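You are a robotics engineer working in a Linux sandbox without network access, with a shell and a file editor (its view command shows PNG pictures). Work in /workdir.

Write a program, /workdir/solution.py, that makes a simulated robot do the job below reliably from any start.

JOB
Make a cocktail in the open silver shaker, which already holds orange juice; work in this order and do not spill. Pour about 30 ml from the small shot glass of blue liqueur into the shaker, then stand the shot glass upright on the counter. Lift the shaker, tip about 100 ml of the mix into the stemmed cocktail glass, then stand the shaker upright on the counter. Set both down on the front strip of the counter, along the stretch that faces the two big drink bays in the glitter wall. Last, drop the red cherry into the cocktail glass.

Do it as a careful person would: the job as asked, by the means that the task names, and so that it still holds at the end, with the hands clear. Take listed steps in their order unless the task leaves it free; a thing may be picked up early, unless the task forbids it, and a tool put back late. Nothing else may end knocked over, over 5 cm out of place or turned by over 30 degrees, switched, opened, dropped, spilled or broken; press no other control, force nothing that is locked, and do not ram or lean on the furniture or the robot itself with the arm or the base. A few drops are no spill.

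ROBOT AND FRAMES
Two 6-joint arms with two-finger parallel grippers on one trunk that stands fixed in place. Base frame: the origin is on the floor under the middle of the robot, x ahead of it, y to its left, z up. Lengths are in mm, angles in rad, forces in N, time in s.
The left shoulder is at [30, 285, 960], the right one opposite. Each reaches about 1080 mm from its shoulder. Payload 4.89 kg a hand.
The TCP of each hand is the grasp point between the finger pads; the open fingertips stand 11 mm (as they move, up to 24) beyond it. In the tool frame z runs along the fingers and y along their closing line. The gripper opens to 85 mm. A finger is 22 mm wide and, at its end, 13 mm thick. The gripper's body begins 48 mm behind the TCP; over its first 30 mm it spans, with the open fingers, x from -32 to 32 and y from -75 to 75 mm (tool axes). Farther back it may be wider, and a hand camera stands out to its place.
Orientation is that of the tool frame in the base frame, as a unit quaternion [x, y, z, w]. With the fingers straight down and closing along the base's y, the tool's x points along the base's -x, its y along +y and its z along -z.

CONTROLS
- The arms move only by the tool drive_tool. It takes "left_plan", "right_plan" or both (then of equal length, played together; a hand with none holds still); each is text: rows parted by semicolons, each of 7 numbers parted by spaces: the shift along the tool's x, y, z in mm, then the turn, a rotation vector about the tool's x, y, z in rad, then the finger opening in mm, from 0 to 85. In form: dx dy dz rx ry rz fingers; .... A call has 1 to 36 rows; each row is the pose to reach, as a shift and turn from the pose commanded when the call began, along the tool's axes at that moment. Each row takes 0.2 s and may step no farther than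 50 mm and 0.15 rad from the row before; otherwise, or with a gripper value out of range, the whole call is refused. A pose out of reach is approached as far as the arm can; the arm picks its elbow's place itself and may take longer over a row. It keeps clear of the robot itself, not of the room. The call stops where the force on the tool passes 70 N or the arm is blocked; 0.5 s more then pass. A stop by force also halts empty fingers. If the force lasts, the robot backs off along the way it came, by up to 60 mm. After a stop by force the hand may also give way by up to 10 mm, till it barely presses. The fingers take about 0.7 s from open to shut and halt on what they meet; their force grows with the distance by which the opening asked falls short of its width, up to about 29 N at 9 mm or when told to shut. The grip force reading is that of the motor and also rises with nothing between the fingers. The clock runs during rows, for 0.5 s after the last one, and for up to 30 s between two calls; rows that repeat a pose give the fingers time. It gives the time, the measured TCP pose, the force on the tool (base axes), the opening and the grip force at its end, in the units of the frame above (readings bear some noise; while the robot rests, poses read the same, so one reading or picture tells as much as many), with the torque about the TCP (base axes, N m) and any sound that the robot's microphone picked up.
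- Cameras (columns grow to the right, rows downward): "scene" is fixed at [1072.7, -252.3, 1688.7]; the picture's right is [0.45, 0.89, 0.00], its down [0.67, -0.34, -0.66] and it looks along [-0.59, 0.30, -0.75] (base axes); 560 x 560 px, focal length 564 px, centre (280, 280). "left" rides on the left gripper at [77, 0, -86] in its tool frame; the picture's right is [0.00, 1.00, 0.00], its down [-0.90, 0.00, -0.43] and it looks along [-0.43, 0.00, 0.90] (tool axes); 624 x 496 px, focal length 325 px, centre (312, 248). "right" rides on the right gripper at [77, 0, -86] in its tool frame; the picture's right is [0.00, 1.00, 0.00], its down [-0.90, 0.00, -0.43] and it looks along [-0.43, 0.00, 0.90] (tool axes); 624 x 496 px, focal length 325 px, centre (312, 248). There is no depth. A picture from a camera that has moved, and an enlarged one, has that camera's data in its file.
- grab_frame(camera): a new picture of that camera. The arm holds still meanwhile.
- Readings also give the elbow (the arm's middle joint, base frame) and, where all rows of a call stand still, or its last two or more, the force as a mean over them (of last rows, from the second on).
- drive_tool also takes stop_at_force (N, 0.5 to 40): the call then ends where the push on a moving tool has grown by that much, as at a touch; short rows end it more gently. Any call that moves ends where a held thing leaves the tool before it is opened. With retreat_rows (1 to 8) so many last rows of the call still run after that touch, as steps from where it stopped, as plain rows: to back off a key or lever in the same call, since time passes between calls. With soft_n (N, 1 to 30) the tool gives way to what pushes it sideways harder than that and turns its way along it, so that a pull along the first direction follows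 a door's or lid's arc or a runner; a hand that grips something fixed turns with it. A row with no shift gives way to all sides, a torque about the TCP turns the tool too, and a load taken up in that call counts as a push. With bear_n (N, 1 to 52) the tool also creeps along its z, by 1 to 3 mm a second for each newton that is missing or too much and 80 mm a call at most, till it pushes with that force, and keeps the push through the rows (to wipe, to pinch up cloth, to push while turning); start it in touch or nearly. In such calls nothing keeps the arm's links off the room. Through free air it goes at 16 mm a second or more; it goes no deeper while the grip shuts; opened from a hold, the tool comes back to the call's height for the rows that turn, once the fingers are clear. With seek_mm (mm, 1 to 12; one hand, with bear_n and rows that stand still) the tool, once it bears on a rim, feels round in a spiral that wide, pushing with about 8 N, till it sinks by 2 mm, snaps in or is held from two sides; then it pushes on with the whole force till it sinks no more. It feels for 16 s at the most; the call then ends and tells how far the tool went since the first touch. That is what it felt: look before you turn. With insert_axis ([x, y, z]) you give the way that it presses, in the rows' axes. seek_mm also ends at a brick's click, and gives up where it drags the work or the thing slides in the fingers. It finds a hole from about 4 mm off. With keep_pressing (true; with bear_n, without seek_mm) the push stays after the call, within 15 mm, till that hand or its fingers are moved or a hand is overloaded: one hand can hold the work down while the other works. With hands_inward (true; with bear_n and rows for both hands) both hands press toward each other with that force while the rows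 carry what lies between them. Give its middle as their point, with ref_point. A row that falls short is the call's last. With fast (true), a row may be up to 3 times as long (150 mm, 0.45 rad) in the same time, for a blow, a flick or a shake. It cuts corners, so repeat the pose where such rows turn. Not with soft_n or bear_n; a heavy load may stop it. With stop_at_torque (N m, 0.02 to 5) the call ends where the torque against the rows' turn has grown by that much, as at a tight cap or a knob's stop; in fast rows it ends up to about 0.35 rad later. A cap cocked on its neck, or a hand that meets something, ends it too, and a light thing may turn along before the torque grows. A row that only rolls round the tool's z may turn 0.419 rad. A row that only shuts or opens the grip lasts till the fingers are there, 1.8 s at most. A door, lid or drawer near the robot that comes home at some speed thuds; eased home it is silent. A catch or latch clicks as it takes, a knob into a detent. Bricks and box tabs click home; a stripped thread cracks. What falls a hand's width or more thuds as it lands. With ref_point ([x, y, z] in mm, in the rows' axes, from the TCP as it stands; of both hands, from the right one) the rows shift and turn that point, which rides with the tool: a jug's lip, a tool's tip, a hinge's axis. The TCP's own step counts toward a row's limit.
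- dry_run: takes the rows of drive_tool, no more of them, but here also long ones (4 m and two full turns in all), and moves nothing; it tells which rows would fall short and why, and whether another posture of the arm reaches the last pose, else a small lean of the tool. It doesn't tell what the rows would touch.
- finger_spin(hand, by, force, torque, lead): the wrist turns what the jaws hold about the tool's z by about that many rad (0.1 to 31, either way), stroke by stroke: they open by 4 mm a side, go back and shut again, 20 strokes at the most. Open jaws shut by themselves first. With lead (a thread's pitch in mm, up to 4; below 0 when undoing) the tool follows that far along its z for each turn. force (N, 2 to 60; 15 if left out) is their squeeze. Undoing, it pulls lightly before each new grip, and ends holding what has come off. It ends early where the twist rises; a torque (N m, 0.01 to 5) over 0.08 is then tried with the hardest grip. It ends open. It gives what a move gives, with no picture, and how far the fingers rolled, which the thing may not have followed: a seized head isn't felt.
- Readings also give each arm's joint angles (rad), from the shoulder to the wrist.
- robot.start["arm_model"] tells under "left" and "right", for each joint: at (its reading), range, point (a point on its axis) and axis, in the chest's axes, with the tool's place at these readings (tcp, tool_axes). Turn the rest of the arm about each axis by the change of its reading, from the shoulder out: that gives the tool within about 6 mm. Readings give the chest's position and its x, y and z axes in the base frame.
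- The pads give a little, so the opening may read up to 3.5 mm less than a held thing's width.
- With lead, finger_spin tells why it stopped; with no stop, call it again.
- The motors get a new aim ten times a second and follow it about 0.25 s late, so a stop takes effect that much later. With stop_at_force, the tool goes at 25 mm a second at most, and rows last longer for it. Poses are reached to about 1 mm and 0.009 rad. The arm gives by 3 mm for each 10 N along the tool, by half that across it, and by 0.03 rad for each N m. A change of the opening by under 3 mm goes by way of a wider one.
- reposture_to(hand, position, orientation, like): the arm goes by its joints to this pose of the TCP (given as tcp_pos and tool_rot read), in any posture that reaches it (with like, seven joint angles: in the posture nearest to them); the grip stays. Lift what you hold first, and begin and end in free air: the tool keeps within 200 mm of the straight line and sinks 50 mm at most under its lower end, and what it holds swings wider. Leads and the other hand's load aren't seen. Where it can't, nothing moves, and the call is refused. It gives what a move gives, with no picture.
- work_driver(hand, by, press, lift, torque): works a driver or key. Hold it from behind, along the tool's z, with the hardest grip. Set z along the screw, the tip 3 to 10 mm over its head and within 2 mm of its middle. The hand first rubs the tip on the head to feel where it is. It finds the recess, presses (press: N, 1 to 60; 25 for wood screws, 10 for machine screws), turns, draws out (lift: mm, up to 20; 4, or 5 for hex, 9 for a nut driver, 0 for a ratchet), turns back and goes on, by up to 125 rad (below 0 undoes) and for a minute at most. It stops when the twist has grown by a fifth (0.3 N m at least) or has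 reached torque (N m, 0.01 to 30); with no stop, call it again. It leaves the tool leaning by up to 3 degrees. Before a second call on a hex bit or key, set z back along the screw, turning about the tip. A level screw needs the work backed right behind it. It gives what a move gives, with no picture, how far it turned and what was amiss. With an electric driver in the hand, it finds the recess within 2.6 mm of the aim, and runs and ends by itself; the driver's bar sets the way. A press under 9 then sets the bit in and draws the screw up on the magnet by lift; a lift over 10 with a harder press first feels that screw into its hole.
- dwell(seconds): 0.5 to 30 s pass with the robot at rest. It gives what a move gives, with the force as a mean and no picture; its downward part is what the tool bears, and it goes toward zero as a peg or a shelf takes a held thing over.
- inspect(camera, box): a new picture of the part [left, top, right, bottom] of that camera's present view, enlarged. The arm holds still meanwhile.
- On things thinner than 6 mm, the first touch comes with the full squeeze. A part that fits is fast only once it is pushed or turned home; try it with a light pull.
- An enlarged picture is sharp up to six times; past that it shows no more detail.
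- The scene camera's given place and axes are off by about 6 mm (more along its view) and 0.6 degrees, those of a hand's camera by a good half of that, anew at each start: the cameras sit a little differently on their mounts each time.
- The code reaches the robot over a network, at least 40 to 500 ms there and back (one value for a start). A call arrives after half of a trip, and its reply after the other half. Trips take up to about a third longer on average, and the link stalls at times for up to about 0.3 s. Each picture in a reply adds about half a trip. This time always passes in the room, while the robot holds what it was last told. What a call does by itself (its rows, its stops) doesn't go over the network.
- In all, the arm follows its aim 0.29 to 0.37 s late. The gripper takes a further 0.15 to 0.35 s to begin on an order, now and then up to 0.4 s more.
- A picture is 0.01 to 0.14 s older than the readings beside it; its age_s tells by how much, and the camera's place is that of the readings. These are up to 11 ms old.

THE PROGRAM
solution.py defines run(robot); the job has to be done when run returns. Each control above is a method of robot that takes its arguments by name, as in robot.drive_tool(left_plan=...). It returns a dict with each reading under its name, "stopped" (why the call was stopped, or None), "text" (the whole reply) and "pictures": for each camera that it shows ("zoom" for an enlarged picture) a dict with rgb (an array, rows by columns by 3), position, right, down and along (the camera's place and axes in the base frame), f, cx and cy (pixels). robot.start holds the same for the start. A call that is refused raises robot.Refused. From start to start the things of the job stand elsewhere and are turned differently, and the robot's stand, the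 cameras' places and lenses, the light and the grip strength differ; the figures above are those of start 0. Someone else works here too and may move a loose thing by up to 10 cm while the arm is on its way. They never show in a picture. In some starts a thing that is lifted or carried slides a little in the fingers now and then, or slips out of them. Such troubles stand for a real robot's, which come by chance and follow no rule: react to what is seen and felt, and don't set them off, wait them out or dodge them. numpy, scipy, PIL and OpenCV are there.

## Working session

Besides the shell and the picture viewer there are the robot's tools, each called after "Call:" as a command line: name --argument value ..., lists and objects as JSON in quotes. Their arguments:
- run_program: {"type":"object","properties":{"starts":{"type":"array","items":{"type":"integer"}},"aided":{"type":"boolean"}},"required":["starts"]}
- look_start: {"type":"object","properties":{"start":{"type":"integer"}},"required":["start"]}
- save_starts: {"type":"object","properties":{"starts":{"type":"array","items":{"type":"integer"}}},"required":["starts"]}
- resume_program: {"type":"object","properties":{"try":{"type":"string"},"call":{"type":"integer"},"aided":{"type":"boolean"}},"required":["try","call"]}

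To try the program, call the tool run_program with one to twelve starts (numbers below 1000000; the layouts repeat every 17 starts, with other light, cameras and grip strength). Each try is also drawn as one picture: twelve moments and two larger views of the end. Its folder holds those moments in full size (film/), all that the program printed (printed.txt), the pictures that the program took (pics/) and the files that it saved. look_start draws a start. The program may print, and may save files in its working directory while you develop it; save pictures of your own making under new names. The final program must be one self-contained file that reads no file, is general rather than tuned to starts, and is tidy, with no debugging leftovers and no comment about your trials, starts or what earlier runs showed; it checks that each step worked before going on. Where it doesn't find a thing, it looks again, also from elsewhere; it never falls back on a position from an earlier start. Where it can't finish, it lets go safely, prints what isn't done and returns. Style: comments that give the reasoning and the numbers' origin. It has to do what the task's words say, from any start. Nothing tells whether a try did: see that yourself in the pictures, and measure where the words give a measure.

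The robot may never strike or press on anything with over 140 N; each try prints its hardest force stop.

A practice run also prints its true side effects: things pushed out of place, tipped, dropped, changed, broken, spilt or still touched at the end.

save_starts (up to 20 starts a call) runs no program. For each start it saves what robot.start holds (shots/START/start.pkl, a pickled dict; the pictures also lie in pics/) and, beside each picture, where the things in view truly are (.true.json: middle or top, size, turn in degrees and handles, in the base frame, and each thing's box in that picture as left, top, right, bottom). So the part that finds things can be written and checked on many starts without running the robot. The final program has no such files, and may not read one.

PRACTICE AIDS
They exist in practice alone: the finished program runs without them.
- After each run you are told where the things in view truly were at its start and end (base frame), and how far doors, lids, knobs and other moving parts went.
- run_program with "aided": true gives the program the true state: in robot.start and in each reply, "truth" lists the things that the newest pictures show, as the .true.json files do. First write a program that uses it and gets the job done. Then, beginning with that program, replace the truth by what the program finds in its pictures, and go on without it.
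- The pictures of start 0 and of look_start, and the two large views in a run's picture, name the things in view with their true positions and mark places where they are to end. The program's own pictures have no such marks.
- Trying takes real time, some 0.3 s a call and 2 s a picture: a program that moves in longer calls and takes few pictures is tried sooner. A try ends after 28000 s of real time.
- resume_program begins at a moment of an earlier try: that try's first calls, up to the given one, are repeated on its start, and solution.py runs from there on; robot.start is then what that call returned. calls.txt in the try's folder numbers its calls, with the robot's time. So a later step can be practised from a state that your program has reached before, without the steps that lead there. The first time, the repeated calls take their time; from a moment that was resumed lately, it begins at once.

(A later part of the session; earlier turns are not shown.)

```bash
cd /workdir && sed -n 1,380p dev/p4_job.py
```

```text
# ------------------------------------------------------------------- the arms

class Upset(Exception):
    """Something went otherwise than planned; the step can be taken up again."""


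def eased(leg, step, swing):
    """The rows of a leg, starting and ending at rest, at most step mm and swing rad apart."""
    move, length, angle = leg
    count = max(2, math.ceil(1.5 * max(length / step, angle / swing)))
    return [move(t * t * (3 - 2 * t)) for t in np.arange(1, count + 1) / count]


def drift(a, b):
    """How far the foot or the top of a held thing lies apart in two of its poses."""
    return max(np.linalg.norm(a.offset - b.offset + z * (a.rot - b.rot)[:, 2]) for z in (0, height(a.kind)))


class Arm:
    """One arm: where it is told to be, what it holds, and what its camera sees."""

    def __init__(self, job, side):
        self.job, self.side = job, side
        self.asked = self.width = OPEN  # the fingers' opening, as asked for and as last read
        self.mount = np.zeros(3)  # how far the camera sits from its given place
        # How the held thing sits in the hand: as planned with, as grasped, and as last seen.
        self.load = self.grasped = self.seen = None
        self.aim = self.measured

    def read(self, name):
        return self.job.readings[f"{self.side}_{name}"]

    @property
    def measured(self):
        return Pose(np.array(self.read("tcp_pos")), Rotation.from_quat(self.read("tool_rot")).as_matrix())

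    @property
    def setup(self):
        return Setup(self.side, self.read("joint angles")[5] < 0, self.read("gripper_width"), self.load)

    @property
    def other(self):
        return self.job.arms["right" if self.side == "left" else "left"]

    @property
    def balls(self):
        return arm_balls(self.setup, self.aim)

    @property
    def azimuth(self):
        """Where the fingers point, seen from above, as the held thing's own x axis tells."""
        x = self.aim.R @ self.load.rot[:, 0]
        return math.atan2(x[1], x[0])

    @property
    def tilt(self):
        """How far the held thing leans from upright."""
        return math.acos(min((self.aim.R @ self.load.rot)[2, 2], 1.0))

    def rows(self, poses):
        p, rot = self.aim
        return ";".join(" ".join(f"{v:.5f}" for v in (
            *(rot.T @ (pose.p - p)), *Rotation.from_matrix(rot.T @ pose.R).as_rotvec(), self.asked))
            for pose in poses)

    def arrive(self, goal):
        """Note where a call ended; True if that is at its goal.

        Rows count from the pose last commanded, which is not reported, so the goal and the
        reading are blended. The reading is off by about 1 mm at random; the goal by up to
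        0.009 rad times the way gone, so after a long way the reading counts for more.
        """
        way = np.linalg.norm(goal.p - self.aim.p)
        move, length, angle = between(goal, self.measured)
        there = length < 5 + 0.01 * way and angle < 0.035
        self.aim = Pose(move(min(0.3 + way / 700, 0.9)).p, move(0.3).R) if there else self.measured
        return there

    def follow(self, poses, **options):
        """Drive through rows; returns why it stopped, if a stop was asked for."""
        for k in range(0, len(poses), 36):
            rows = poses[k:k + 36]
            reply = self.job.call("drive_tool", **{f"{self.side}_plan": self.rows(rows)}, **options)
            there = self.arrive(rows[-1])
            if reply["stopped"]:
                self.aim = self.measured
            self.check_load()
            if reply["stopped"] and options:
                return reply["stopped"]
            if reply["stopped"] or not there:
                raise Upset(f"the {self.side} arm fell short: {reply['stopped']}")
        return None

    def check_load(self):
        """Tell by the fingers' opening whether the held thing is gone, or has slid far.

        The fingers press on, so they shut past a thing's least width once it is gone. The
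        shaker widens by 1 mm in 8.5, so it pushes them apart as it slides down; its facets
        alone change the opening by up to 1.4 mm.
        """
        width, before = self.read("gripper_width"), self.width
        self.width = width
        if self.load and self.load.kind == SHAKER and width - before > 2.2:
            slide = 8.5 * (width - before - 0.5)
            self.load = self.load._replace(offset=self.load.offset - slide * self.load.rot[:, 2])
        if self.load and width < 2 * radius(self.load.kind, 0) - 4.5:
            kind, foot = self.load.kind, self.aim.p + self.aim.R @ self.load.offset
            self.load, self.job.bar.things[kind] = None, foot[:2]
            self.fingers(OPEN)
            self.straight(shifted(self.aim, 60 * UP))
            raise Upset(f"the {kind} slipped out")

    def travel(self, legs, step=None):
        """Drive along legs, ending each call at rest.

        With a vessel the peak is 130 mm/s; starting and stopping then tips the
        liquid by under 6 degrees, and the full shot glass has 16 to spare.
        """
        gentle = self.load is not None and self.load.kind != CHERRY
        step, swing = step or (26 if gentle else 45), 0.11 if gentle else 0.14
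        call = []
        for move, length, angle in legs:
            pieces = math.ceil(len(eased((move, length, angle), step, swing)) / 35)
            for k in range(pieces):
                rows = eased((lambda t: move((k + t) / pieces), length / pieces, angle / pieces), step, swing)
                if len(call) + len(rows) > 36:
                    self.follow(call)
                    call = []
                call += rows
        self.follow(call)

    def straight(self, *stops, step=None):
        self.travel([between(a, b) for a, b in zip((self.aim, *stops), stops)], step)

    def feel(self, goal, force=2.5):
        """Move straight to a pose, slowly; False if the hand touched something on the way."""
        return not self.follow(eased(between(self.aim, goal), 8, 0.1), stop_at_force=force)

    def way_to(self, goal):
        return self.job.bar.route(self.setup, self.aim, goal, self.other.balls)

    def go(self, goal):
        """Move to a pose round whatever is in the way, sending the other arm off if it is."""
        legs = self.way_to(goal)
        if legs is None and not self.other.parked:
            self.other.park()
            legs = self.way_to(goal)
        if legs is None:
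            raise Upset(f"no free way for the {self.side} arm")
        self.travel(legs)

    @property
    def parked(self):
        return np.linalg.norm(self.aim.p - park_pose(self.setup).p) < 20

    def park(self):
        """Go to the parking place; the other arm may have to go to its own first."""
        for arm in (self, self.other, self):
            if not self.parked and not arm.parked:
                arm.travel(arm.way_to(park_pose(arm.setup)) or [])
        if not self.parked:
            raise Upset(f"no free way back for the {self.side} arm")

    def posture(self, flipped):
        """Turn the wrist over, at the parking place: the tool swings up to 200 mm wide."""
        if self.setup.flipped == flipped:
            return
        self.park()
        goal = park_pose(self.setup._replace(flipped=flipped))
        joints = np.insert(solve_arm(self.side, flipped, goal)[0], 2, 0.0)
        self.job.call("reposture_to", hand=self.side, position=goal.p.tolist(),
                      orientation=Rotation.from_matrix(goal.R).as_quat().tolist(), like=joints.tolist())
        if not self.arrive(goal) or self.setup.flipped != flipped:
            raise Upset(f"the {self.side} wrist did not turn over")

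    def fingers(self, opening):
        self.asked = opening
        self.follow([self.aim] * 5)

    def view_of(self, picture):
        """A picture just taken by this hand, with the mount's error taken out and the hand masked."""
        p, rot = self.measured
        view = View(picture, rot @ self.mount)
        for part in hand_parts(round(self.read("gripper_width")))[:8]:
            view.hide(p + (part + 1.5 * np.sign(part - part.mean(axis=0))) @ rot.T)
        view.hide(p + lattice((-32, 16), (-42, 42), (-80, -48)) @ rot.T)  # the palm is chamfered
        return view

    def see_load(self, view):
        """Bring up to date how the held vessel sits in the hand.

        The light shot glass may creep round the pads' top edges, 23 mm over the TCP, and
        each degree of that changes the pour by 0.6 ml. The shaker hangs straight, but its
        fit wavers by up to 3 mm, so only more than that is believed.
        """
        (p, rot), load, shot = self.measured, self.load, self.load.kind == SHOT
        fit = fit_held(view, load.kind, p + rot @ load.offset, rot @ load.rot,
                       p + (23 if shot else 0) * rot @ load.rot[:, 2], shot and load is not self.grasped)
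        self.seen = fit and Load(load.kind, rot.T @ (fit[0] - p), rot.T @ fit[1])
        if self.seen and (shot or drift(self.seen, load) > 4.5):
            self.load = self.seen

    def look(self):
        """A picture from this hand; it also tells whether a held vessel has slid."""
        view = self.view_of(self.job.call("grab_frame", camera=self.side)["pictures"][self.side])
        if self.load and self.load.kind != CHERRY:
            self.see_load(view)
        if self.load:
            view.hide(load_points(self.load, self.measured))
        return view

    @property
    def loose(self):
        """Whether the held thing has slid too far to be used so."""
        return drift(self.load, self.grasped) > 14

    def need_firm_hold(self):
        if self.loose:
            raise Upset(f"the {self.load.kind} slid in the fingers")

    def look_closely(self, point, half):
        """An enlarged picture reaching half mm to each side of a point."""
        p, rot = self.measured
        x, y, z = rot.T @ (point - p) - CAMERA
        sine, cosine = math.sin(CAMERA_LEAN), math.cos(CAMERA_LEAN)
        lens = self.job.robot.start["pictures"][self.side]
        scale = lens["f"] / (cosine * z - sine * x)
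        u, v, k = lens["cx"] + scale * y, lens["cy"] - scale * (cosine * x + sine * z), scale * half
        rows, columns = lens["rgb"].shape[:2]
        box = np.clip([u - k, v - 0.8 * k, u + k, v + 0.8 * k], 0, [columns, rows, columns, rows])
        reply = self.job.call("inspect", camera=self.side, box=[int(b) for b in box])
        return self.view_of(reply["pictures"]["zoom"])


# -------------------------------------------------------------------- the job

# Places from which both hands look over the counter: (x, y, z, pitch) left and right.
# From the last the right camera looks level, at the wall. The second tour is
# for what the first did not show.
TOURS = [[((590, 380, 1230, 75), (590, -340, 1230, 75)),
          ((750, 170, 1190, 80), (750, -150, 1190, 80)),
          ((590, 170, 1230, 75), (620, -170, 1230, 28))],
         [((520, 200, 1260, 82), (520, -120, 1260, 82)),
          ((740, 480, 1200, 75), (740, -420, 1200, 75)),
          ((660, 300, 1230, 70), (600, -20, 1200, 32))]]


class Job:
    def __init__(self, robot):
        self.robot, self.readings = robot, dict(robot.start)
        self.arms = {side: Arm(self, side) for side in ("left", "right")}
        self.bar = None
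        self.in_shot = None  # ml in the shot glass, as last read
        self.levels = []  # its level in the latest looks at it
        self.tipped = False  # whether it has been tipped over the shaker since
        self.poured, self.spilt = {SHOT: 0.0, SHAKER: 0.0}, 0.0
        self.wet_tilt = 0.0  # how far the shaker has been tilted with the drink running
        self.enough = set()  # the vessels that have been poured from as asked
        self.missed = {}  # kind -> the place at which a very near look did not show it

    def call(self, name, **arguments):
        reply = getattr(self.robot, name)(**arguments)
        self.readings.update(reply)
        return reply

    def holder(self, kind):
        return next((arm for arm in self.arms.values() if arm.load and arm.load.kind == kind), None)

    # ---- finding things

    def move_both(self, goals):
        legs = [between(arm.aim, goal) for arm, goal in zip(self.arms.values(), goals)]
        pace = max(leg[1] for leg in legs), max(leg[2] for leg in legs)
        plans = {f"{side}_plan": arm.rows(eased((leg[0], *pace), 45, 0.14))
                 for (side, arm), leg in zip(self.arms.items(), legs)}
        self.call("drive_tool", **plans)
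        for arm, goal in zip(self.arms.values(), goals):
            arm.arrive(goal)

    def survey(self):
        """Look the counter over with both hands, calibrate their cameras and map what is there."""
        arms = list(self.arms.values())
        shots = {arm: [(arm.view_of(self.robot.start["pictures"][arm.side]), arm.measured)] for arm in arms}
        edge = bays = None
        for tour in TOURS:
            for stop in tour:
                self.move_both([Pose(np.array(s[:3], float), tool_rot(0, rad(s[3]), False)) for s in stop])
                for arm in arms:
                    shots[arm].append((arm.look(), arm.measured))
            wall = shots[self.arms["right"]].pop()[0]
            for arm in arms:
                error = mount_error([view for view, _ in shots[arm][::-1]], *shots[arm][-1][1])
                arm.mount = arm.mount + error
                for view, pose in shots[arm]:
                    view.position += pose.R @ error
            views = [view for arm in arms for view, _ in shots[arm]]
            edge, bays = front_edge(views) or edge, bays or bay_stretch(wall)
            if edge is None or bays is None:
                continue
            self.bar = Bar(edge, bays)
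            for kind in (SHOT, SHAKER, GLASS, CHERRY):
                xy = find(views, kind, self.bar.low, self.bar.high)
                if xy is not None:
                    self.bar.things[kind] = xy
            if len(self.bar.things) == 4:
                break
        if self.bar is None:
            raise GiveUp("the counter's edge or the drink bays were not found")
        self.bar.map_clutter(views)
        self.move_both([park_pose(arm.setup) for arm in arms])

    def sight(self, view, kind):
        """Where one near picture shows a thing, or None; things get moved by up to 100 mm."""
        was = self.bar.things[kind]
        xy = find([view], kind, was - 130, was + 130, was, self.bar.rims(kind))
        if kind == SHOT and xy is not None:  # against the white counter the level shows best
            self.levels.append(shot_level(view, at(xy, 0), np.eye(3)))
        return xy

    def spot(self, view, kind):
        """Bring a thing's place up to date from one near picture; whether it was about there.

        If it does not show at all, it is searched for.
        """
        was, xy = self.bar.things[kind], self.sight(view, kind)
        if xy is None:
            self.search(kind)
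            return False
        there = bool(np.linalg.norm(xy - was) < 10)
        self.bar.things[kind] = was + view.across(kind, xy, was)[:2] if there else xy
        return there

    def still_there(self, arm, kind):
        """A last look from very near: the thing's place, or None if it has gone from there.

        The hand hides and shades much of it. So if a look from farther off has meanwhile
        shown it at the same place, missing it once more counts for nothing.
        """
        view, was = arm.look(), self.bar.things[kind]
        xy = self.sight(view, kind)
        if xy is not None and np.linalg.norm(xy - was) < 20 and np.linalg.norm(view.across(kind, xy, was)) < 8:
            return xy
        if kind in self.missed and np.linalg.norm(self.missed.pop(kind) - was) < 10:
            return was
        self.missed[kind], self.bar.things[kind] = was, was if xy is None else xy
        return None

    def search(self, kind):
        """Look for a thing from above with a free hand: round its last place, then all along."""
        bar = self.bar
        rounds = [([np.array([x, y]) for y in (450, 200, -50, -300) for x in bar.edge + np.array([100, 280])],
                   bar.low, bar.high)]
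        if kind in bar.things:
            was = bar.things[kind]
            rounds.insert(0, ([was + d for d in ((20, 0), (-40, 90), (-40, -90))], was - 200, was + 200))
        for places, low, high in rounds:
            views = []
            for xy in places:
                free = sorted((arm for arm in self.arms.values() if not arm.load),
                              key=lambda arm: (arm.side == "left") != (xy[1] > 0))
                for arm, elevation in [(a, e) for a in free for e in (65, 52, 40)]:
                    pose = camera_pose(at(xy, 60), bearing(arm.side, xy), rad(elevation), 400, arm.setup.flipped)
                    if bar.room(arm.setup, [pose], (), self.rivals()[arm.side]) > 20:
                        arm.other.park()
                        arm.go(pose)
                        views.append(arm.look())
                        break
            xy = find(views, kind, low, high, None, bar.rims(kind)) if views else None
            if xy is not None:
                bar.things[kind] = xy
                return
        raise GiveUp(f"the {kind} is not to be seen standing on the counter")

    # ---- taking and setting down

    def rivals(self):
        """For each arm, the other one as it stands when parked."""
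        return {side: arm_balls(arm.other.setup, park_pose(arm.other.setup)) for side, arm in self.arms.items()}

    def close_in(self, arm, kind, way):
```

```bash
cd /workdir && sed -n 381,720p dev/p4_job.py
```

```text
        """Bring the open fingers round a thing, looking again on the way; back out if it has gone.

        The last leg ends at a touch. It takes 1.2 N to tip the shaker.
        """
        (look, near, hold), was = way, self.bar.things[kind]
        arm.straight(near, step=22)
        places = [self.still_there(arm, kind)]
        if places[0] is not None:
            if not arm.feel(hold, 1.2 if kind == SHAKER else 2.5):
                self.bar.failed.append(hold)
                places.append(None)
            elif kind != SHAKER:  # from level with its rim the shaker's place cannot be told
                places.append(self.still_there(arm, kind))
        if places[-1] is None:
            arm.straight(near, look, step=22)
            return False
        off = np.append(np.median([was, *places], axis=0) - was, 0)  # one bad look is outvoted
        if kind == SHOT and np.linalg.norm(off) > 2:  # from so near its outline is good to 1 mm
            arm.straight(shifted(hold, off), step=14)
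        return True

    def take(self, kind):
        """Grasp a thing and lift it off the counter; returns the arm."""
        arm = self.holder(kind)
        if arm and not arm.loose:
            return arm
        if arm:
            self.stand(arm)
        for needed in (kind, SHAKER, GLASS):  # the tall ones must be known, to keep off them
            if needed not in self.bar.things:
                self.search(needed)
        for _ in range(5):
            grasp, was = self.bar.best_grasp(kind, self.rivals()), self.bar.things[kind]
            if grasp is None:
                raise GiveUp(f"no hand can get at the {kind}")
            arm = self.arms[grasp.setup.side]
            arm.other.park()
            arm.asked = grasp.setup.opening
            arm.posture(grasp.setup.flipped)
            if arm.way_to(grasp.way[0]) is None:
                self.bar.failed.append(grasp.way[2])
                continue
            arm.go(grasp.way[0])
            if self.spot(arm.look(), kind):
                way = [shifted(pose, np.append(self.bar.things[kind] - was, 0)) for pose in grasp.way]
                if self.close_in(arm, kind, way):
                    break
        else:
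            raise Upset(f"the fingers did not get round the {kind}")
        # 29 N for the vessels; for the cherry 6 mm short of its width, some 18 N.
        arm.fingers(14.0 if kind == CHERRY else 0.0)
        width = 2 * radius(kind, (arm.aim.p[2] - COUNTER) + (12 if kind == SHOT else 0))
        if not width - 4.5 < arm.read("gripper_width") < width + 5.5:
            arm.fingers(grasp.setup.opening)
            arm.straight(way[1], way[0], step=22)
            raise Upset(f"the fingers did not shut on the {kind}")
        arm.load = arm.grasped = grasp.load
        del self.bar.things[kind]
        arm.straight(shifted(arm.aim, grasp.lift), step=14)
        arm.look()
        if arm.loose:
            self.lower(arm)
            raise Upset(f"the {kind} slid in the fingers")
        return arm

    def stand(self, arm):
        """Stand the held vessel on the strip, let go and draw back."""
        kind = arm.load.kind
        arm.other.park()
        pose = self.bar.best_stand(arm.setup, arm.aim.p[:2], arm.azimuth, self.rivals()[arm.side])
        if pose is None:
            raise GiveUp(f"there is no free spot for the {kind}")
        arm.go(shifted(pose, 60 * UP))
        arm.look()
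        self.lower(arm)

    def lower(self, arm):
        """Put the held vessel straight down, upright, feeling for the counter; let go and draw back."""
        kind, foot = arm.load.kind, arm.aim.p + arm.aim.R @ arm.load.offset
        pose, usual = (holding_at(load, at(foot, 0), turn(arm.azimuth * UP)) for load in (arm.load, arm.grasped))
        over, under = max(foot[2] - COUNTER, 6), max(pose.p[2] - usual.p[2], 0) + 12
        arm.straight(shifted(pose, over * UP), step=14)
        if not arm.follow([shifted(pose, z * UP) for z in np.arange(over - 3, -under, -3)], stop_at_force=2.5):
            raise Upset(f"the {kind} did not meet the counter")
        self.bar.things[kind] = (arm.aim.p + arm.aim.R @ arm.load.offset)[:2]
        arm.load = None
        arm.fingers(OPEN)
        high = arm.aim.p[2] - usual.p[2]
        if kind == SHAKER and high > 6:  # near its mouth the open fingers would drag it along
            arm.straight(shifted(arm.aim, -high * UP), step=14)
        back = shifted(arm.aim, -75 * arm.aim.R[:, 2])
        arm.straight(back, *([shifted(back, 105 * UP)] if kind == SHAKER else []), step=25)

    def see_standing(self, kind, arm):
        """Whether a vessel stands upright on the strip: its rim is level and at its height."""
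        if arm:
            self.spot(arm.look(), kind)
        else:
            self.search(kind)
        return self.bar.on_strip(self.bar.things[kind])

    def serve(self, kind, pour):
        """Pour from a vessel, unless that is done, and stand it on the strip."""
        if kind not in self.enough:
            pour(self.take(kind))
            self.enough.add(kind)
        arm = self.holder(kind)
        if arm:
            self.stand(arm)
        if not self.see_standing(kind, arm):
            self.take(kind)
            raise Upset(f"the {kind} is not on the strip")

    # ---- pouring

    def tip(self, arm, pour, start, end, rate, hold=0):
        """Tilt at rate rad a second, easing off at the end, then stay for hold rows."""
        count = max(2, math.ceil(1.25 * abs(end - start) / (0.2 * rate)))
        share = np.interp(np.arange(count + 1) / count, (0, 0.1, 0.75, 0.9, 1), (0, 0.06, 0.86, 0.975, 1))
        load = arm.grasped if arm.loose else arm.load  # after a long slide the hand keeps to its known way
        first, *poses = self.bar.pour_poses(load, pour, list(start + share * (end - start)) + [end] * hold)
        _, length, angle = between(arm.aim, first)
        if length > 3 or angle > 0.03:  # the vessel has slid, and is brought back over the mouth
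            arm.straight(first, step=16)
        arm.follow(poses)

    def shot_ml(self, arm):
        """What the held shot glass holds, by a look at it and, just after a grasp, the two before that."""
        for _ in range(3):
            view, (p, rot) = arm.look(), arm.measured
            self.levels.append(arm.seen and shot_level(view, p + rot @ arm.seen.offset, rot @ arm.seen.rot))
            levels, self.levels = [level for level in self.levels[-3:] if level], []
            if levels:
                return upright_ml(HOLLOW[SHOT], float(np.median(levels)))
            arm.straight(shifted(arm.aim, 25 * UP), step=16)  # for another background
        raise Upset("no liqueur is to be seen in the shot glass")

    def book_shot(self, arm):
        """Read the shot glass. What it has lost counts as poured only if it has been tipped."""
        has = self.shot_ml(arm)
        if self.in_shot is None and has < SHOT_ML + 5:
            raise Upset("the shot glass does not look full")
        lost = (self.in_shot or has) - has
        if self.tipped:
            self.poured[SHOT] += lost
        elif lost > 5:  # less may be the reading's error
            self.spilt += lost
        self.in_shot, self.tipped = has, False

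    def over_shaker(self, arm):
        """Bring the shot glass over the shaker, by way of 60 mm higher, where the camera sees the whole rim."""
        for _ in range(5):
            merit, pour = self.bar.best_pour(arm.setup, self.rivals()[arm.side], arm.azimuth)
            if merit < -15:
                self.stand(arm)
                raise Upset("this grasp leaves no room to pour from the shot glass")
            arm.other.park()
            arm.go(shifted(self.bar.pour_poses(arm.load, pour, [0.0])[0], 60 * UP))
            if not self.spot(arm.look(), SHAKER):
                continue
            arm.need_firm_hold()
            low = self.bar.pour_poses(arm.load, pour, [0.0])[0]
            if arm.feel(low) and self.still_there(arm, SHAKER) is not None and not arm.loose:
                return pour
            arm.straight(shifted(low, 60 * UP), step=16)
        raise Upset("the shaker does not stay put")

    def pour_shot(self, arm):
        """Tilt until just the rest stays in the glass, and check by the level that is left."""
        self.book_shot(arm)
        # The syrupy liqueur leaves its last ml very slowly, so the aim is 1 ml more.
        rest = self.in_shot - (SHOT_ML - self.poured[SHOT]) - 1
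        for _ in range(3):
            # The level is read to about 1.5 ml.
            if self.poured[SHOT] > SHOT_ML - 3.5 or self.in_shot < kept_ml(SHOT, SHOT_TILT_MOST) + 1.5:
                break
            pour, tilt = self.over_shaker(arm), min(tilt_keeping(SHOT, rest), SHOT_TILT_MOST)
            self.tipped = True
            self.tip(arm, pour, 0.0, tilt, rad(14), hold=10)
            self.tip(arm, pour, tilt, 0.0, rad(25), hold=5)  # the last drops fall from its foot
            arm.straight(shifted(arm.aim, 40 * UP), step=16)
            self.book_shot(arm)
            rest -= 0.5 * (SHOT_ML - self.poured[SHOT])  # the other half of a shortfall is the slow flow's
        if self.poured[SHOT] < SHOT_ML - 7:
            raise GiveUp("too little liqueur was left") if self.spilt else Upset("too little liqueur ran out")

    def plan_drink(self, arm):
        """The way to pour from the shaker, and the other hand's post for watching it."""
        plans = []
        for roll in (90, -90):
            merit, pour = self.bar.best_pour(arm.setup, self.rivals()[arm.side], arm.azimuth, [roll])
            if merit > -15:
                view, post = self.bar.best_watch(arm.other.setup, arm.setup, pour)
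                plans += [(merit + view, pour, post)] if post else []
        if not plans:
            self.stand(arm)
            raise Upset("this grasp leaves no room to pour from the shaker and watch it")
        return max(plans, key=lambda plan: plan[0])[1:]

    def view_glass(self, watcher):
        return watcher.look_closely(at(self.bar.things[GLASS], height(GLASS) - 10), 130)

    def read_glass(self, watcher):
        """The ml in the cocktail glass, 0 if none shows; None if the glass is not in its place."""
        view = self.view_glass(watcher)
        xy = self.sight(view, GLASS)
        if xy is None or np.linalg.norm(xy - self.bar.things[GLASS]) > 14:
            return None
        level = bowl_level(view, xy)
        return upright_ml(BOWL, level) if level else 0.0

    def over_glass(self, arm):
        """Set the other hand to watch the cocktail glass, and bring the shaker, upright, beside it."""
        watcher = arm.other
        for _ in range(5):
            pour, post = self.plan_drink(arm)
            watcher.go(post)
            if self.spot(self.view_glass(watcher), GLASS):
                arm.go(self.bar.pour_poses(arm.load, pour, [0.0])[0])
                watcher.go(post)  # it may have had to make way
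                arm.look()
                arm.need_firm_hold()
                if not arm.parked:
                    return pour
        raise Upset("the cocktail glass does not stay put")

    def pour_drink(self, arm):
        """Tilt in steps, each worth less than what is still missing, reading the level after each."""
        pour, tilt, portion = self.over_glass(arm), TILT_CLEAR, 0.0
        self.tip(arm, pour, 0.0, tilt, rad(22))
        for _ in range(14):
            before = arm.tilt
            arm.look()
            ml = self.read_glass(arm.other)
            if ml is None or arm.loose:
                break
            # A degree is worth 13 ml here. So if the shaker is now seen to sit otherwise in the
            # hand, that is not made up for: the steps go on from the tilt that it has.
            tilt += arm.tilt - before
            self.wet_tilt += arm.tilt - before if self.wet_tilt else 0.0
            # Once the drink has shown, it cannot vanish: an unclear level is reckoned instead.
            self.poured[SHAKER] = ml or (self.poured[SHAKER] and self.poured[SHAKER] + portion)
            missing = DRINK_ML - self.poured[SHAKER]
            if missing < 7 or tilt >= SHAKER_TILT_MOST:  # some 4 ml follow while it tips back
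                break
            # Until the drink shows, the lip may be dry or just wetted: go on by 70 ml. From then
            # on the shaker gives what its shape says, but the stream lags by up to 12 ml.
            portion = max(missing - 12, 2.5) if self.poured[SHAKER] else 70
            aim = tilt_keeping(SHAKER, kept_ml(SHAKER, max(tilt, self.wet_tilt)) - portion)
            aim, flows = min(aim, SHAKER_TILT_MOST), aim > rad(68)
            self.tip(arm, pour, tilt, aim, rad(3.5 if flows else 9), hold=8 if flows else 2)
            tilt, self.wet_tilt = aim, aim if self.poured[SHAKER] else 0.0
        self.tip(arm, pour, tilt, TILT_CLEAR, rad(18), hold=4)
        self.tip(arm, pour, TILT_CLEAR, 0.0, rad(22))
        self.poured[SHAKER] = self.read_glass(arm.other) or self.poured[SHAKER]
        if self.poured[SHAKER] < DRINK_ML - 10:
            raise Upset("the pour had to be broken off")

    # ---- the cherry

    def cherry_over_glass(self):
        things = self.bar.things
        return CHERRY in things and np.linalg.norm(things[CHERRY] - things[GLASS]) < 30

    def drop_cherry(self, arm):
        for _ in range(5):
            merit, drop = self.bar.best_drop(arm.setup, self.rivals()[arm.side])
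            if merit < -15:
                raise GiveUp("the cocktail glass is out of reach")
            was = self.bar.things[GLASS]
            arm.other.park()
            arm.go(shifted(drop, 70 * UP))  # from here the camera sees the rim beyond the tips
            if not self.spot(arm.look(), GLASS):
                continue
            drop = shifted(drop, np.append(self.bar.things[GLASS] - was, 0))
            if arm.feel(drop) and self.still_there(arm, GLASS) is not None:
                break
            arm.straight(shifted(drop, 70 * UP), step=16)
        else:
            raise Upset("the cocktail glass does not stay put")
        arm.load, self.bar.things[CHERRY] = None, self.bar.things[GLASS]
        arm.fingers(36.0)
        arm.straight(shifted(arm.aim, 90 * UP), step=25)

    def garnish(self):
        """Let the cherry go just over the drink. Once sunk it barely shows, so the check
        is that the glass is still under the hand and no cherry lies round it."""
        if not self.cherry_over_glass():
            self.drop_cherry(self.take(CHERRY))
        xy = self.bar.things[GLASS]
        arm = min(self.arms.values(), key=lambda arm: np.linalg.norm(arm.aim.p[:2] - xy))
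        view = arm.look()
        stray = find([view], CHERRY, xy - 200, xy + 200)
        if stray is not None and np.linalg.norm(stray - view.on_level(view.project(at(xy, 117)), 9.5)[:2]) > 70:
            self.bar.things[CHERRY] = stray
            raise Upset("the cherry fell beside the glass")
        self.spot(view, GLASS)

    # ---- the whole

    def attempt(self, step):
        """Do a step, taking it up again after a slip, a missed grasp or a stop."""
        for _ in range(8):
            try:
                return step()
            except (Upset, self.robot.Refused) as upset:
                print(f"Setback: {upset}.")
        raise GiveUp("the step went wrong eight times")

    def wind_up(self):
        """Put down what is held, and take the hands away."""
        for arm in self.arms.values():
            try:
                if arm.load:
                    self.stand(arm)
                arm.park()
            except (GiveUp, Upset, self.robot.Refused) as trouble:
                print(f"The {arm.side} hand could not be cleared: {trouble}.")


def run(robot):
    job = Job(robot)
    steps = [("looking over the counter", job.survey),
             ("pouring the liqueur and standing the shot glass", lambda: job.serve(SHOT, job.pour_shot)),
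             ("pouring the drink and standing the shaker", lambda: job.serve(SHAKER, job.pour_drink)),
             ("dropping in the cherry", job.garnish)]
    for k, (_, step) in enumerate(steps):
        try:
            job.attempt(step)
        except GiveUp as reason:
            print(f"Not done, because {reason}: " + "; ".join(name for name, _ in steps[k:]) + ".")
            break
    if job.bar:
        job.wind_up()
    print(f"Poured {job.poured[SHOT]:.0f} ml of liqueur and {job.poured[SHAKER]:.0f} ml of the mix.")
    if job.spilt:
        print(f"About {job.spilt:.0f} ml of liqueur were spilt.")
```

Call:
run_program --starts '[3061,3070,3074,3076,3060,3062,3063,3065,3067,3069,3072,3073]'

```text
start 3061: the program ran to its end; ended at 264 s after 104 calls; force stops 0; side effects: none; picture: runs/025_start3061/film.png
truly, at the start (base frame, mm): shot glass middle [663.0, 138.0, 850.0], turned 85.0 degrees; cocktail shaker middle [748.0, 130.0, 903.0], turned -173.0 degrees; bar counter front top [780.0, 300.0, 820.0], turned -90.0 degrees; cocktail glass middle [668.0, -259.0, 890.0], turned -45.0 degrees; cocktail cherry middle [634.0, -125.0, 829.0], turned -2.0 degrees
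truly, at the end (base frame, mm): cocktail shaker middle [805.0, 24.0, 903.0], turned 164.0 degrees; cocktail glass middle [668.0, -259.0, 890.0], turned -45.0 degrees; cocktail cherry middle [667.0, -257.0, 922.0], turned -46.0 degrees; soda button middle [715.0, -490.0, 861.0], slid to -0.0 (shut 0.0, open 4.0)
truly, parts that move: soda button slides from 0 (shut) to 4 (open) mm: -0 at the start, -0 to -0 on the way, -0 at the end; cola button slides from 0 (shut) to 4 (open) mm: -0 at the start, -0 to -0 on the way, -0 at the end; top tool unit drawer slides from 0 (shut) to 475 (open) mm: 0 at the start, 0 to 0 on the way, 0 at the end; second tool unit drawer slides from 0 (shut) to 475 (open) mm: 0 at the start, 0 to 0 on the way, 0 at the end; mixer main switch turns from 0 (shut) to 90 (open) degrees: 90 at the start, 90 to 90 on the way, 90 at the end
Poured 30 ml of liqueur and 94 ml of the mix.

start 3070: the program ran to its end; ended at 258 s after 105 calls; force stops 0; side effects: none; picture: runs/025_start3070/film.png
truly, at the start (base frame, mm): shot glass middle [805.0, 190.0, 850.0], turned 104.0 degrees; cocktail shaker middle [887.0, 3.0, 903.0], turned -156.0 degrees; bar counter front top [830.0, 300.0, 820.0], turned -90.0 degrees; cocktail glass middle [827.0, -227.0, 890.0], turned -16.0 degrees; cocktail cherry middle [799.0, -365.0, 829.0], turned -96.0 degrees
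truly, at the end (base frame, mm): shot glass middle [820.0, 226.0, 850.0], turned 32.0 degrees; cocktail shaker middle [882.0, -2.0, 903.0], turned -158.0 degrees; bar counter front top [830.0, 300.0, 820.0], turned -90.0 degrees; cocktail glass middle [827.0, -227.0, 890.0], turned -16.0 degrees
truly, parts that move: soda button slides from 0 (shut) to 4 (open) mm: -0 at the start, -0 to -0 on the way, -0 at the end; top tool unit drawer slides from 0 (shut) to 475 (open) mm: 0 at the start, 0 to 0 on the way, 0 at the end; second tool unit drawer slides from 0 (shut) to 475 (open) mm: 0 at the start, 0 to 0 on the way, 0 at the end
Poured 31 ml of liqueur and 100 ml of the mix.

start 3074: the program ran to its end; ended at 284 s after 119 calls; force stops 0; side effects: none; picture: runs/025_start3074/film.png
truly, at the start (base frame, mm): shot glass middle [773.0, 295.0, 850.0], turned -13.0 degrees; cocktail shaker middle [830.0, 17.0, 903.0], turned -163.0 degrees; bar counter front top [830.0, 250.0, 820.0], turned -90.0 degrees; cocktail glass middle [760.0, -180.0, 890.0], turned -149.0 degrees; cocktail cherry middle [696.0, -294.0, 829.0], turned -176.0 degrees
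truly, at the end (base frame, mm): shot glass middle [717.0, 222.0, 850.0], turned 27.0 degrees; cocktail shaker middle [861.0, 23.0, 903.0], turned 176.0 degrees; bar counter front top [830.0, 250.0, 820.0], turned -90.0 degrees; cocktail glass middle [760.0, -180.0, 890.0], turned -149.0 degrees
truly, parts that move: top tool unit drawer slides from 0 (shut) to 475 (open) mm: 0 at the start, 0 to 0 on the way, 0 at the end; second tool unit drawer slides from 0 (shut) to 475 (open) mm: 0 at the start, 0 to 0 on the way, 0 at the end; left stock cupboard door turns from 0 (shut) to 108 (open) degrees: 0 at the start, 0 to 0 on the way, 0 at the end; soda button slides from 0 (shut) to 4 (open) mm: -0 at the start, -0 to -0 on the way, -0 at the end
Setback: the shot glass slid in the fingers.
Poured 31 ml of liqueur and 98 ml of the mix.

start 3076: the program ran to its end; ended at 326 s after 136 calls; force stops 0; side effects: none; picture: runs/025_start3076/film.png
truly, at the start (base frame, mm): shot glass middle [792.0, 227.0, 850.0], turned 69.0 degrees; cocktail shaker middle [702.0, -5.0, 903.0], turned 100.0 degrees; bar counter front top [780.0, 350.0, 820.0], turned -90.0 degrees; cocktail glass middle [788.0, -129.0, 890.0], turned -5.0 degrees; cocktail cherry middle [641.0, -361.0, 829.0], turned -73.0 degrees
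truly, at the end (base frame, mm): shot glass middle [676.0, 228.0, 850.0], turned 129.0 degrees; cocktail shaker middle [736.0, 99.0, 903.0], turned 113.0 degrees; bar counter front top [780.0, 350.0, 820.0], turned -90.0 degrees; cocktail glass middle [788.0, -129.0, 890.0], turned -5.0 degrees; soda button middle [715.0, -440.0, 861.0], slid to -0.0 (shut 0.0, open 4.0); cola button middle [715.0, -499.0, 861.0], slid to -0.0 (shut 0.0, open 4.0)
truly, parts that move: soda button slides from 0 (shut) to 4 (open) mm: -0 at the start, -0 to -0 on the way, -0 at the end; cola button slides from 0 (shut) to 4 (open) mm: -0 at the start, -0 to -0 on the way, -0 at the end; mixer main switch turns from 0 (shut) to 90 (open) degrees: 90 at the start, 90 to 90 on the way, 90 at the end; top tool unit drawer slides from 0 (shut) to 475 (open) mm: 0 at the start, 0 to 0 on the way, 0 at the end; second tool unit drawer slides from 0 (shut) to 475 (open) mm: 0 at the start, 0 to 0 on the way, 0 at the end
Setback: the shot glass slid in the fingers.
Setback: the shaker slid in the fingers.
Poured 30 ml of liqueur and 102 ml of the mix.

start 3060: the program ran to its end; ended at 266 s after 105 calls; force stops 0; side effects: none; picture: runs/025_start3060/film.png
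truly, at the start (base frame, mm): shot glass middle [620.0, 270.0, 850.0], turned -95.0 degrees; cocktail shaker middle [631.0, 150.0, 903.0], turned 101.0 degrees; bar counter front top [780.0, 300.0, 820.0], turned -90.0 degrees; cocktail glass middle [717.0, -71.0, 890.0], turned 85.0 degrees; cocktail cherry middle [745.0, -190.0, 829.0], turned 44.0 degrees
truly, at the end (base frame, mm): cocktail shaker middle [771.0, 198.0, 903.0], turned 87.0 degrees; cocktail glass middle [717.0, -71.0, 890.0], turned 85.0 degrees; cocktail cherry middle [719.0, -76.0, 923.0], turned 6.0 degrees; soda button middle [715.0, -490.0, 861.0], slid to -0.0 (shut 0.0, open 4.0)
truly, parts that move: soda button slides from 0 (shut) to 4 (open) mm: -0 at the start, -0 to -0 on the way, -0 at the end; cola button slides from 0 (shut) to 4 (open) mm: -0 at the start, -0 to -0 on the way, -0 at the end; top tool unit drawer slides from 0 (shut) to 475 (open) mm: 0 at the start, 0 to 0 on the way, 0 at the end; second tool unit drawer slides from 0 (shut) to 475 (open) mm: 0 at the start, 0 to 0 on the way, 0 at the end
Poured 28 ml of liqueur and 97 ml of the mix.

start 3062: the program ran to its end; ended at 247 s after 105 calls; force stops 0; side effects: none; picture: runs/025_start3062/film.png
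truly, at the start (base frame, mm): shot glass middle [724.0, 185.0, 850.0], turned 174.0 degrees; cocktail shaker middle [567.0, 3.0, 903.0], turned 103.0 degrees; bar counter front top [730.0, 300.0, 820.0], turned -90.0 degrees; cocktail glass middle [706.0, -120.0, 890.0], turned -1.0 degrees; cocktail cherry middle [547.0, -195.0, 829.0], turned -82.0 degrees; soda button middle [665.0, -490.0, 861.0], slid to -0.0 (shut 0.0, open 4.0)
truly, at the end (base frame, mm): shot glass middle [624.0, 225.0, 850.0], turned 170.0 degrees; cocktail shaker middle [643.0, 99.0, 903.0], turned 113.0 degrees; cocktail glass middle [706.0, -120.0, 890.0], turned -1.0 degrees; soda button middle [665.0, -490.0, 861.0], slid to -0.0 (shut 0.0, open 4.0); cola button middle [665.0, -549.0, 861.0], slid to -0.0 (shut 0.0, open 4.0); bar spoon middle [805.0, 360.0, 824.0], turned -88.0 degrees; mixer main switch middle [660.0, -622.0, 866.0], turned to 90.0 degrees (shut 0.0, open 90.0)
truly, parts that move: soda button slides from 0 (shut) to 4 (open) mm: -0 at the start, -0 to -0 on the way, -0 at the end; cola button slides from 0 (shut) to 4 (open) mm: -0 at the start, -0 to -0 on the way, -0 at the end; mixer main switch turns from 0 (shut) to 90 (open) degrees: 90 at the start, 90 to 90 on the way, 90 at the end; top tool unit drawer slides from 0 (shut) to 475 (open) mm: 0 at the start, 0 to 0 on the way, 0 at the end; second tool unit drawer slides from 0 (shut) to 475 (open) mm: 0 at the start, 0 to 0 on the way, 0 at the end; left stock cupboard door turns from 0 (shut) to 108 (open) degrees: 0 at the start, 0 to 0 on the way, 0 at the end
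Poured 30 ml of liqueur and 98 ml of the mix.

start 3063: the program ran to its end; ended at 235 s after 102 calls; force stops 0; side effects: none; picture: runs/025_start3063/film.png
truly, at the start (base frame, mm): shot glass middle [628.0, 301.0, 850.0], turned 71.0 degrees; cocktail shaker middle [902.0, 147.0, 903.0], turned 92.0 degrees; bar counter front top [780.0, 300.0, 820.0], turned -90.0 degrees; cocktail glass middle [698.0, -219.0, 890.0], turned -84.0 degrees; cocktail cherry middle [834.0, -210.0, 829.0], turned 137.0 degrees
truly, at the end (base frame, mm): shot glass middle [706.0, 26.0, 850.0], turned 120.0 degrees; cocktail shaker middle [785.0, 102.0, 903.0], turned 65.0 degrees; bar counter front top [780.0, 300.0, 820.0], turned -90.0 degrees; cocktail glass middle [698.0, -219.0, 890.0], turned -84.0 degrees; cocktail cherry middle [690.0, -222.0, 922.0], turned 111.0 degrees; soda button middle [715.0, -490.0, 861.0], slid to -0.0 (shut 0.0, open 4.0)
truly, parts that move: soda button slides from 0 (shut) to 4 (open) mm: -0 at the start, -0 to -0 on the way, -0 at the end; cola button slides from 0 (shut) to 4 (open) mm: -0 at the start, -0 to -0 on the way, -0 at the end; top tool unit drawer slides from 0 (shut) to 475 (open) mm: 0 at the start, 0 to 0 on the way, 0 at the end; second tool unit drawer slides from 0 (shut) to 475 (open) mm: 0 at the start, 0 to 0 on the way, 0 at the end
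Poured 29 ml of liqueur and 108 ml of the mix.

start 3065: the program ran to its end; ended at 259 s after 104 calls; force stops 0; side effects: none; picture: runs/025_start3065/film.png
truly, at the start (base frame, mm): shot glass middle [640.0, 118.0, 850.0], turned -176.0 degrees; cocktail shaker middle [712.0, -18.0, 903.0], turned 75.0 degrees; bar counter front top [780.0, 250.0, 820.0], turned -90.0 degrees; cocktail glass middle [641.0, -367.0, 890.0], turned 51.0 degrees; cocktail cherry middle [771.0, -285.0, 829.0], turned -31.0 degrees
truly, at the end (base frame, mm): cocktail shaker middle [673.0, -74.0, 903.0], turned 52.0 degrees; cocktail glass middle [641.0, -367.0, 890.0], turned 51.0 degrees
truly, parts that move: soda button slides from 0 (shut) to 4 (open) mm: -0 at the start, -0 to -0 on the way, -0 at the end; top tool unit drawer slides from 0 (shut) to 475 (open) mm: 0 at the start, 0 to 0 on the way, 0 at the end; second tool unit drawer slides from 0 (shut) to 475 (open) mm: 0 at the start, 0 to 0 on the way, 0 at the end; cola button slides from 0 (shut) to 4 (open) mm: -0 at the start, -0 to -0 on the way, -0 at the end; mixer main switch turns from 0 (shut) to 90 (open) degrees: 90 at the start, 90 to 90 on the way, 90 at the end; left stock cupboard door turns from 0 (shut) to 108 (open) degrees: 0 at the start, 0 to 0 on the way, 0 at the end
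Poured 31 ml of liqueur and 98 ml of the mix.

start 3067: the program ran to its end; ended at 237 s after 101 calls; force stops 0; side effects: none; picture: runs/025_start3067/film.png
truly, at the start (base frame, mm): shot glass middle [937.0, 146.0, 850.0], turned 178.0 degrees; cocktail shaker middle [650.0, -7.0, 903.0], turned -139.0 degrees; bar counter front top [780.0, 250.0, 820.0], turned -90.0 degrees; cocktail glass middle [634.0, -213.0, 890.0], turned 85.0 degrees; cocktail cherry middle [839.0, -246.0, 829.0], turned 85.0 degrees
truly, at the end (base frame, mm): shot glass middle [676.0, 225.0, 850.0], turned -138.0 degrees; cocktail shaker middle [797.0, 50.0, 903.0], turned -131.0 degrees; cocktail glass middle [634.0, -213.0, 890.0], turned 85.0 degrees; cocktail cherry middle [635.0, -205.0, 923.0], turned 82.0 degrees
truly, parts that move: soda button slides from 0 (shut) to 4 (open) mm: -0 at the start, -0 to -0 on the way, -0 at the end; top tool unit drawer slides from 0 (shut) to 475 (open) mm: 0 at the start, 0 to 0 on the way, 0 at the end; second tool unit drawer slides from 0 (shut) to 475 (open) mm: 0 at the start, 0 to 0 on the way, 0 at the end
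Poured 29 ml of liqueur and 106 ml of the mix.

start 3069: the program ran to its end; ended at 271 s after 112 calls; force stops 0; side effects: none; picture: runs/025_start3069/film.png
truly, at the start (base frame, mm): shot glass middle [618.0, 220.0, 850.0], turned 79.0 degrees; cocktail shaker middle [716.0, 10.0, 903.0], turned 160.0 degrees; bar counter front top [780.0, 250.0, 820.0], turned -90.0 degrees; cocktail glass middle [785.0, -350.0, 890.0], turned 95.0 degrees; cocktail cherry middle [824.0, -85.0, 829.0], turned -56.0 degrees
truly, at the end (base frame, mm): shot glass middle [702.0, 250.0, 850.0], turned 138.0 degrees; cocktail shaker middle [657.0, 72.0, 903.0], turned 164.0 degrees; bar counter front top [780.0, 250.0, 820.0], turned -90.0 degrees; cocktail glass middle [785.0, -350.0, 890.0], turned 95.0 degrees
truly, parts that move: soda button slides from 0 (shut) to 4 (open) mm: -0 at the start, -0 to -0 on the way, -0 at the end; top tool unit drawer slides from 0 (shut) to 475 (open) mm: 0 at the start, 0 to 0 on the way, 0 at the end; second tool unit drawer slides from 0 (shut) to 475 (open) mm: 0 at the start, 0 to 0 on the way, 0 at the end; cola button slides from 0 (shut) to 4 (open) mm: -0 at the start, -0 to -0 on the way, -0 at the end; mixer main switch turns from 0 (shut) to 90 (open) degrees: 90 at the start, 90 to 90 on the way, 90 at the end
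Poured 30 ml of liqueur and 98 ml of the mix.

start 3072: the program ran to its end; ended at 248 s after 108 calls; force stops 0; side effects: none; picture: runs/025_start3072/film.png
truly, at the start (base frame, mm): shot glass middle [793.0, 428.0, 850.0], turned 33.0 degrees; cocktail shaker middle [737.0, 94.0, 903.0], turned -132.0 degrees; bar counter front top [830.0, 350.0, 820.0], turned -90.0 degrees; cocktail glass middle [767.0, -95.0, 890.0], turned -113.0 degrees; cocktail cherry middle [781.0, -245.0, 829.0], turned -45.0 degrees
truly, at the end (base frame, mm): shot glass middle [722.0, 325.0, 850.0], turned 67.0 degrees; cocktail shaker middle [781.0, 149.0, 903.0], turned -143.0 degrees; bar counter front top [830.0, 350.0, 820.0], turned -90.0 degrees; cocktail glass middle [767.0, -95.0, 890.0], turned -113.0 degrees; cocktail cherry middle [762.0, -88.0, 922.0], turned -21.0 degrees
truly, parts that move: cola button slides from 0 (shut) to 4 (open) mm: -0 at the start, -0 to -0 on the way, -0 at the end; soda button slides from 0 (shut) to 4 (open) mm: -0 at the start, -0 to -0 on the way, -0 at the end; top tool unit drawer slides from 0 (shut) to 475 (open) mm: 0 at the start, 0 to 0 on the way, 0 at the end; second tool unit drawer slides from 0 (shut) to 475 (open) mm: 0 at the start, 0 to 0 on the way, 0 at the end
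Poured 29 ml of liqueur and 100 ml of the mix.

start 3073: the program ran to its end; ended at 273 s after 104 calls; force stops 0; side effects: none; picture: runs/025_start3073/film.png
truly, at the start (base frame, mm): shot glass middle [693.0, 286.0, 850.0], turned 151.0 degrees; cocktail shaker middle [629.0, 123.0, 903.0], turned 30.0 degrees; bar counter front top [780.0, 350.0, 820.0], turned -90.0 degrees; cocktail glass middle [624.0, -51.0, 890.0], turned -95.0 degrees; cocktail cherry middle [711.0, -81.0, 829.0], turned -44.0 degrees
truly, at the end (base frame, mm): shot glass middle [671.0, 350.0, 850.0], turned 151.0 degrees; cocktail shaker middle [779.0, 147.0, 903.0], turned 22.0 degrees; bar counter front top [780.0, 350.0, 820.0], turned -90.0 degrees; cocktail glass middle [624.0, -51.0, 890.0], turned -95.0 degrees; cocktail cherry middle [616.0, -53.0, 923.0], turned -112.0 degrees; soda button middle [715.0, -440.0, 861.0], slid to -0.0 (shut 0.0, open 4.0); cola button middle [715.0, -499.0, 861.0], slid to -0.0 (shut 0.0, open 4.0)
truly, parts that move: soda button slides from 0 (shut) to 4 (open) mm: -0 at the start, -0 to -0 on the way, -0 at the end; cola button slides from 0 (shut) to 4 (open) mm: -0 at the start, -0 to -0 on the way, -0 at the end; mixer main switch turns from 0 (shut) to 90 (open) degrees: 90 at the start, 90 to 90 on the way, 90 at the end; top tool unit drawer slides from 0 (shut) to 475 (open) mm: 0 at the start, 0 to 0 on the way, 0 at the end; second tool unit drawer slides from 0 (shut) to 475 (open) mm: 0 at the start, 0 to 0 on the way, 0 at the end
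Poured 31 ml of liqueur and 103 ml of the mix.
```

```bash
cd /workdir && OMP_NUM_THREADS=1 python3 dev/t_ml.py '025_*' 2>&1 | tail -30; cat dev/t_end.py; python3 dev/t_end.py 025_start3070 025_start3074 025_start3076 025_start3062 025_start3065 025_start3069
```

```text
3060: 28(28) 93(97) | 3061: 30(30) 92(94) | 3062: 30(30) 90(98) | 3063: 29(29) 103(108) | 3065: 30(31) 93(98) | 3067: 30(29) 105(106) | 3069: 30(30) 80(98) | 3070: 30(31) 89(100) | 3072: 30(29) 98(100) | 3073: 32(31) 105(103) | 3074: 31(31) 94(98) | 3076: 30(30) 88(102)
exec(open('/workdir/dev/lib.py').read())
imgs=[]
for run in sys.argv[1:]:
    fs=sorted(glob.glob(f'/workdir/runs/{run}/pics/*.png'),key=lambda f:int(os.path.basename(f).split('_')[0]))[-2:]
    for f in fs:
        i=cv2.imread(f)[...,::-1][150:496,130:494].copy(); cv2.putText(i,run[9:],(5,20),0,.7,(0,255,0),2); imgs.append(i)
sheet(imgs,4,.8)
```

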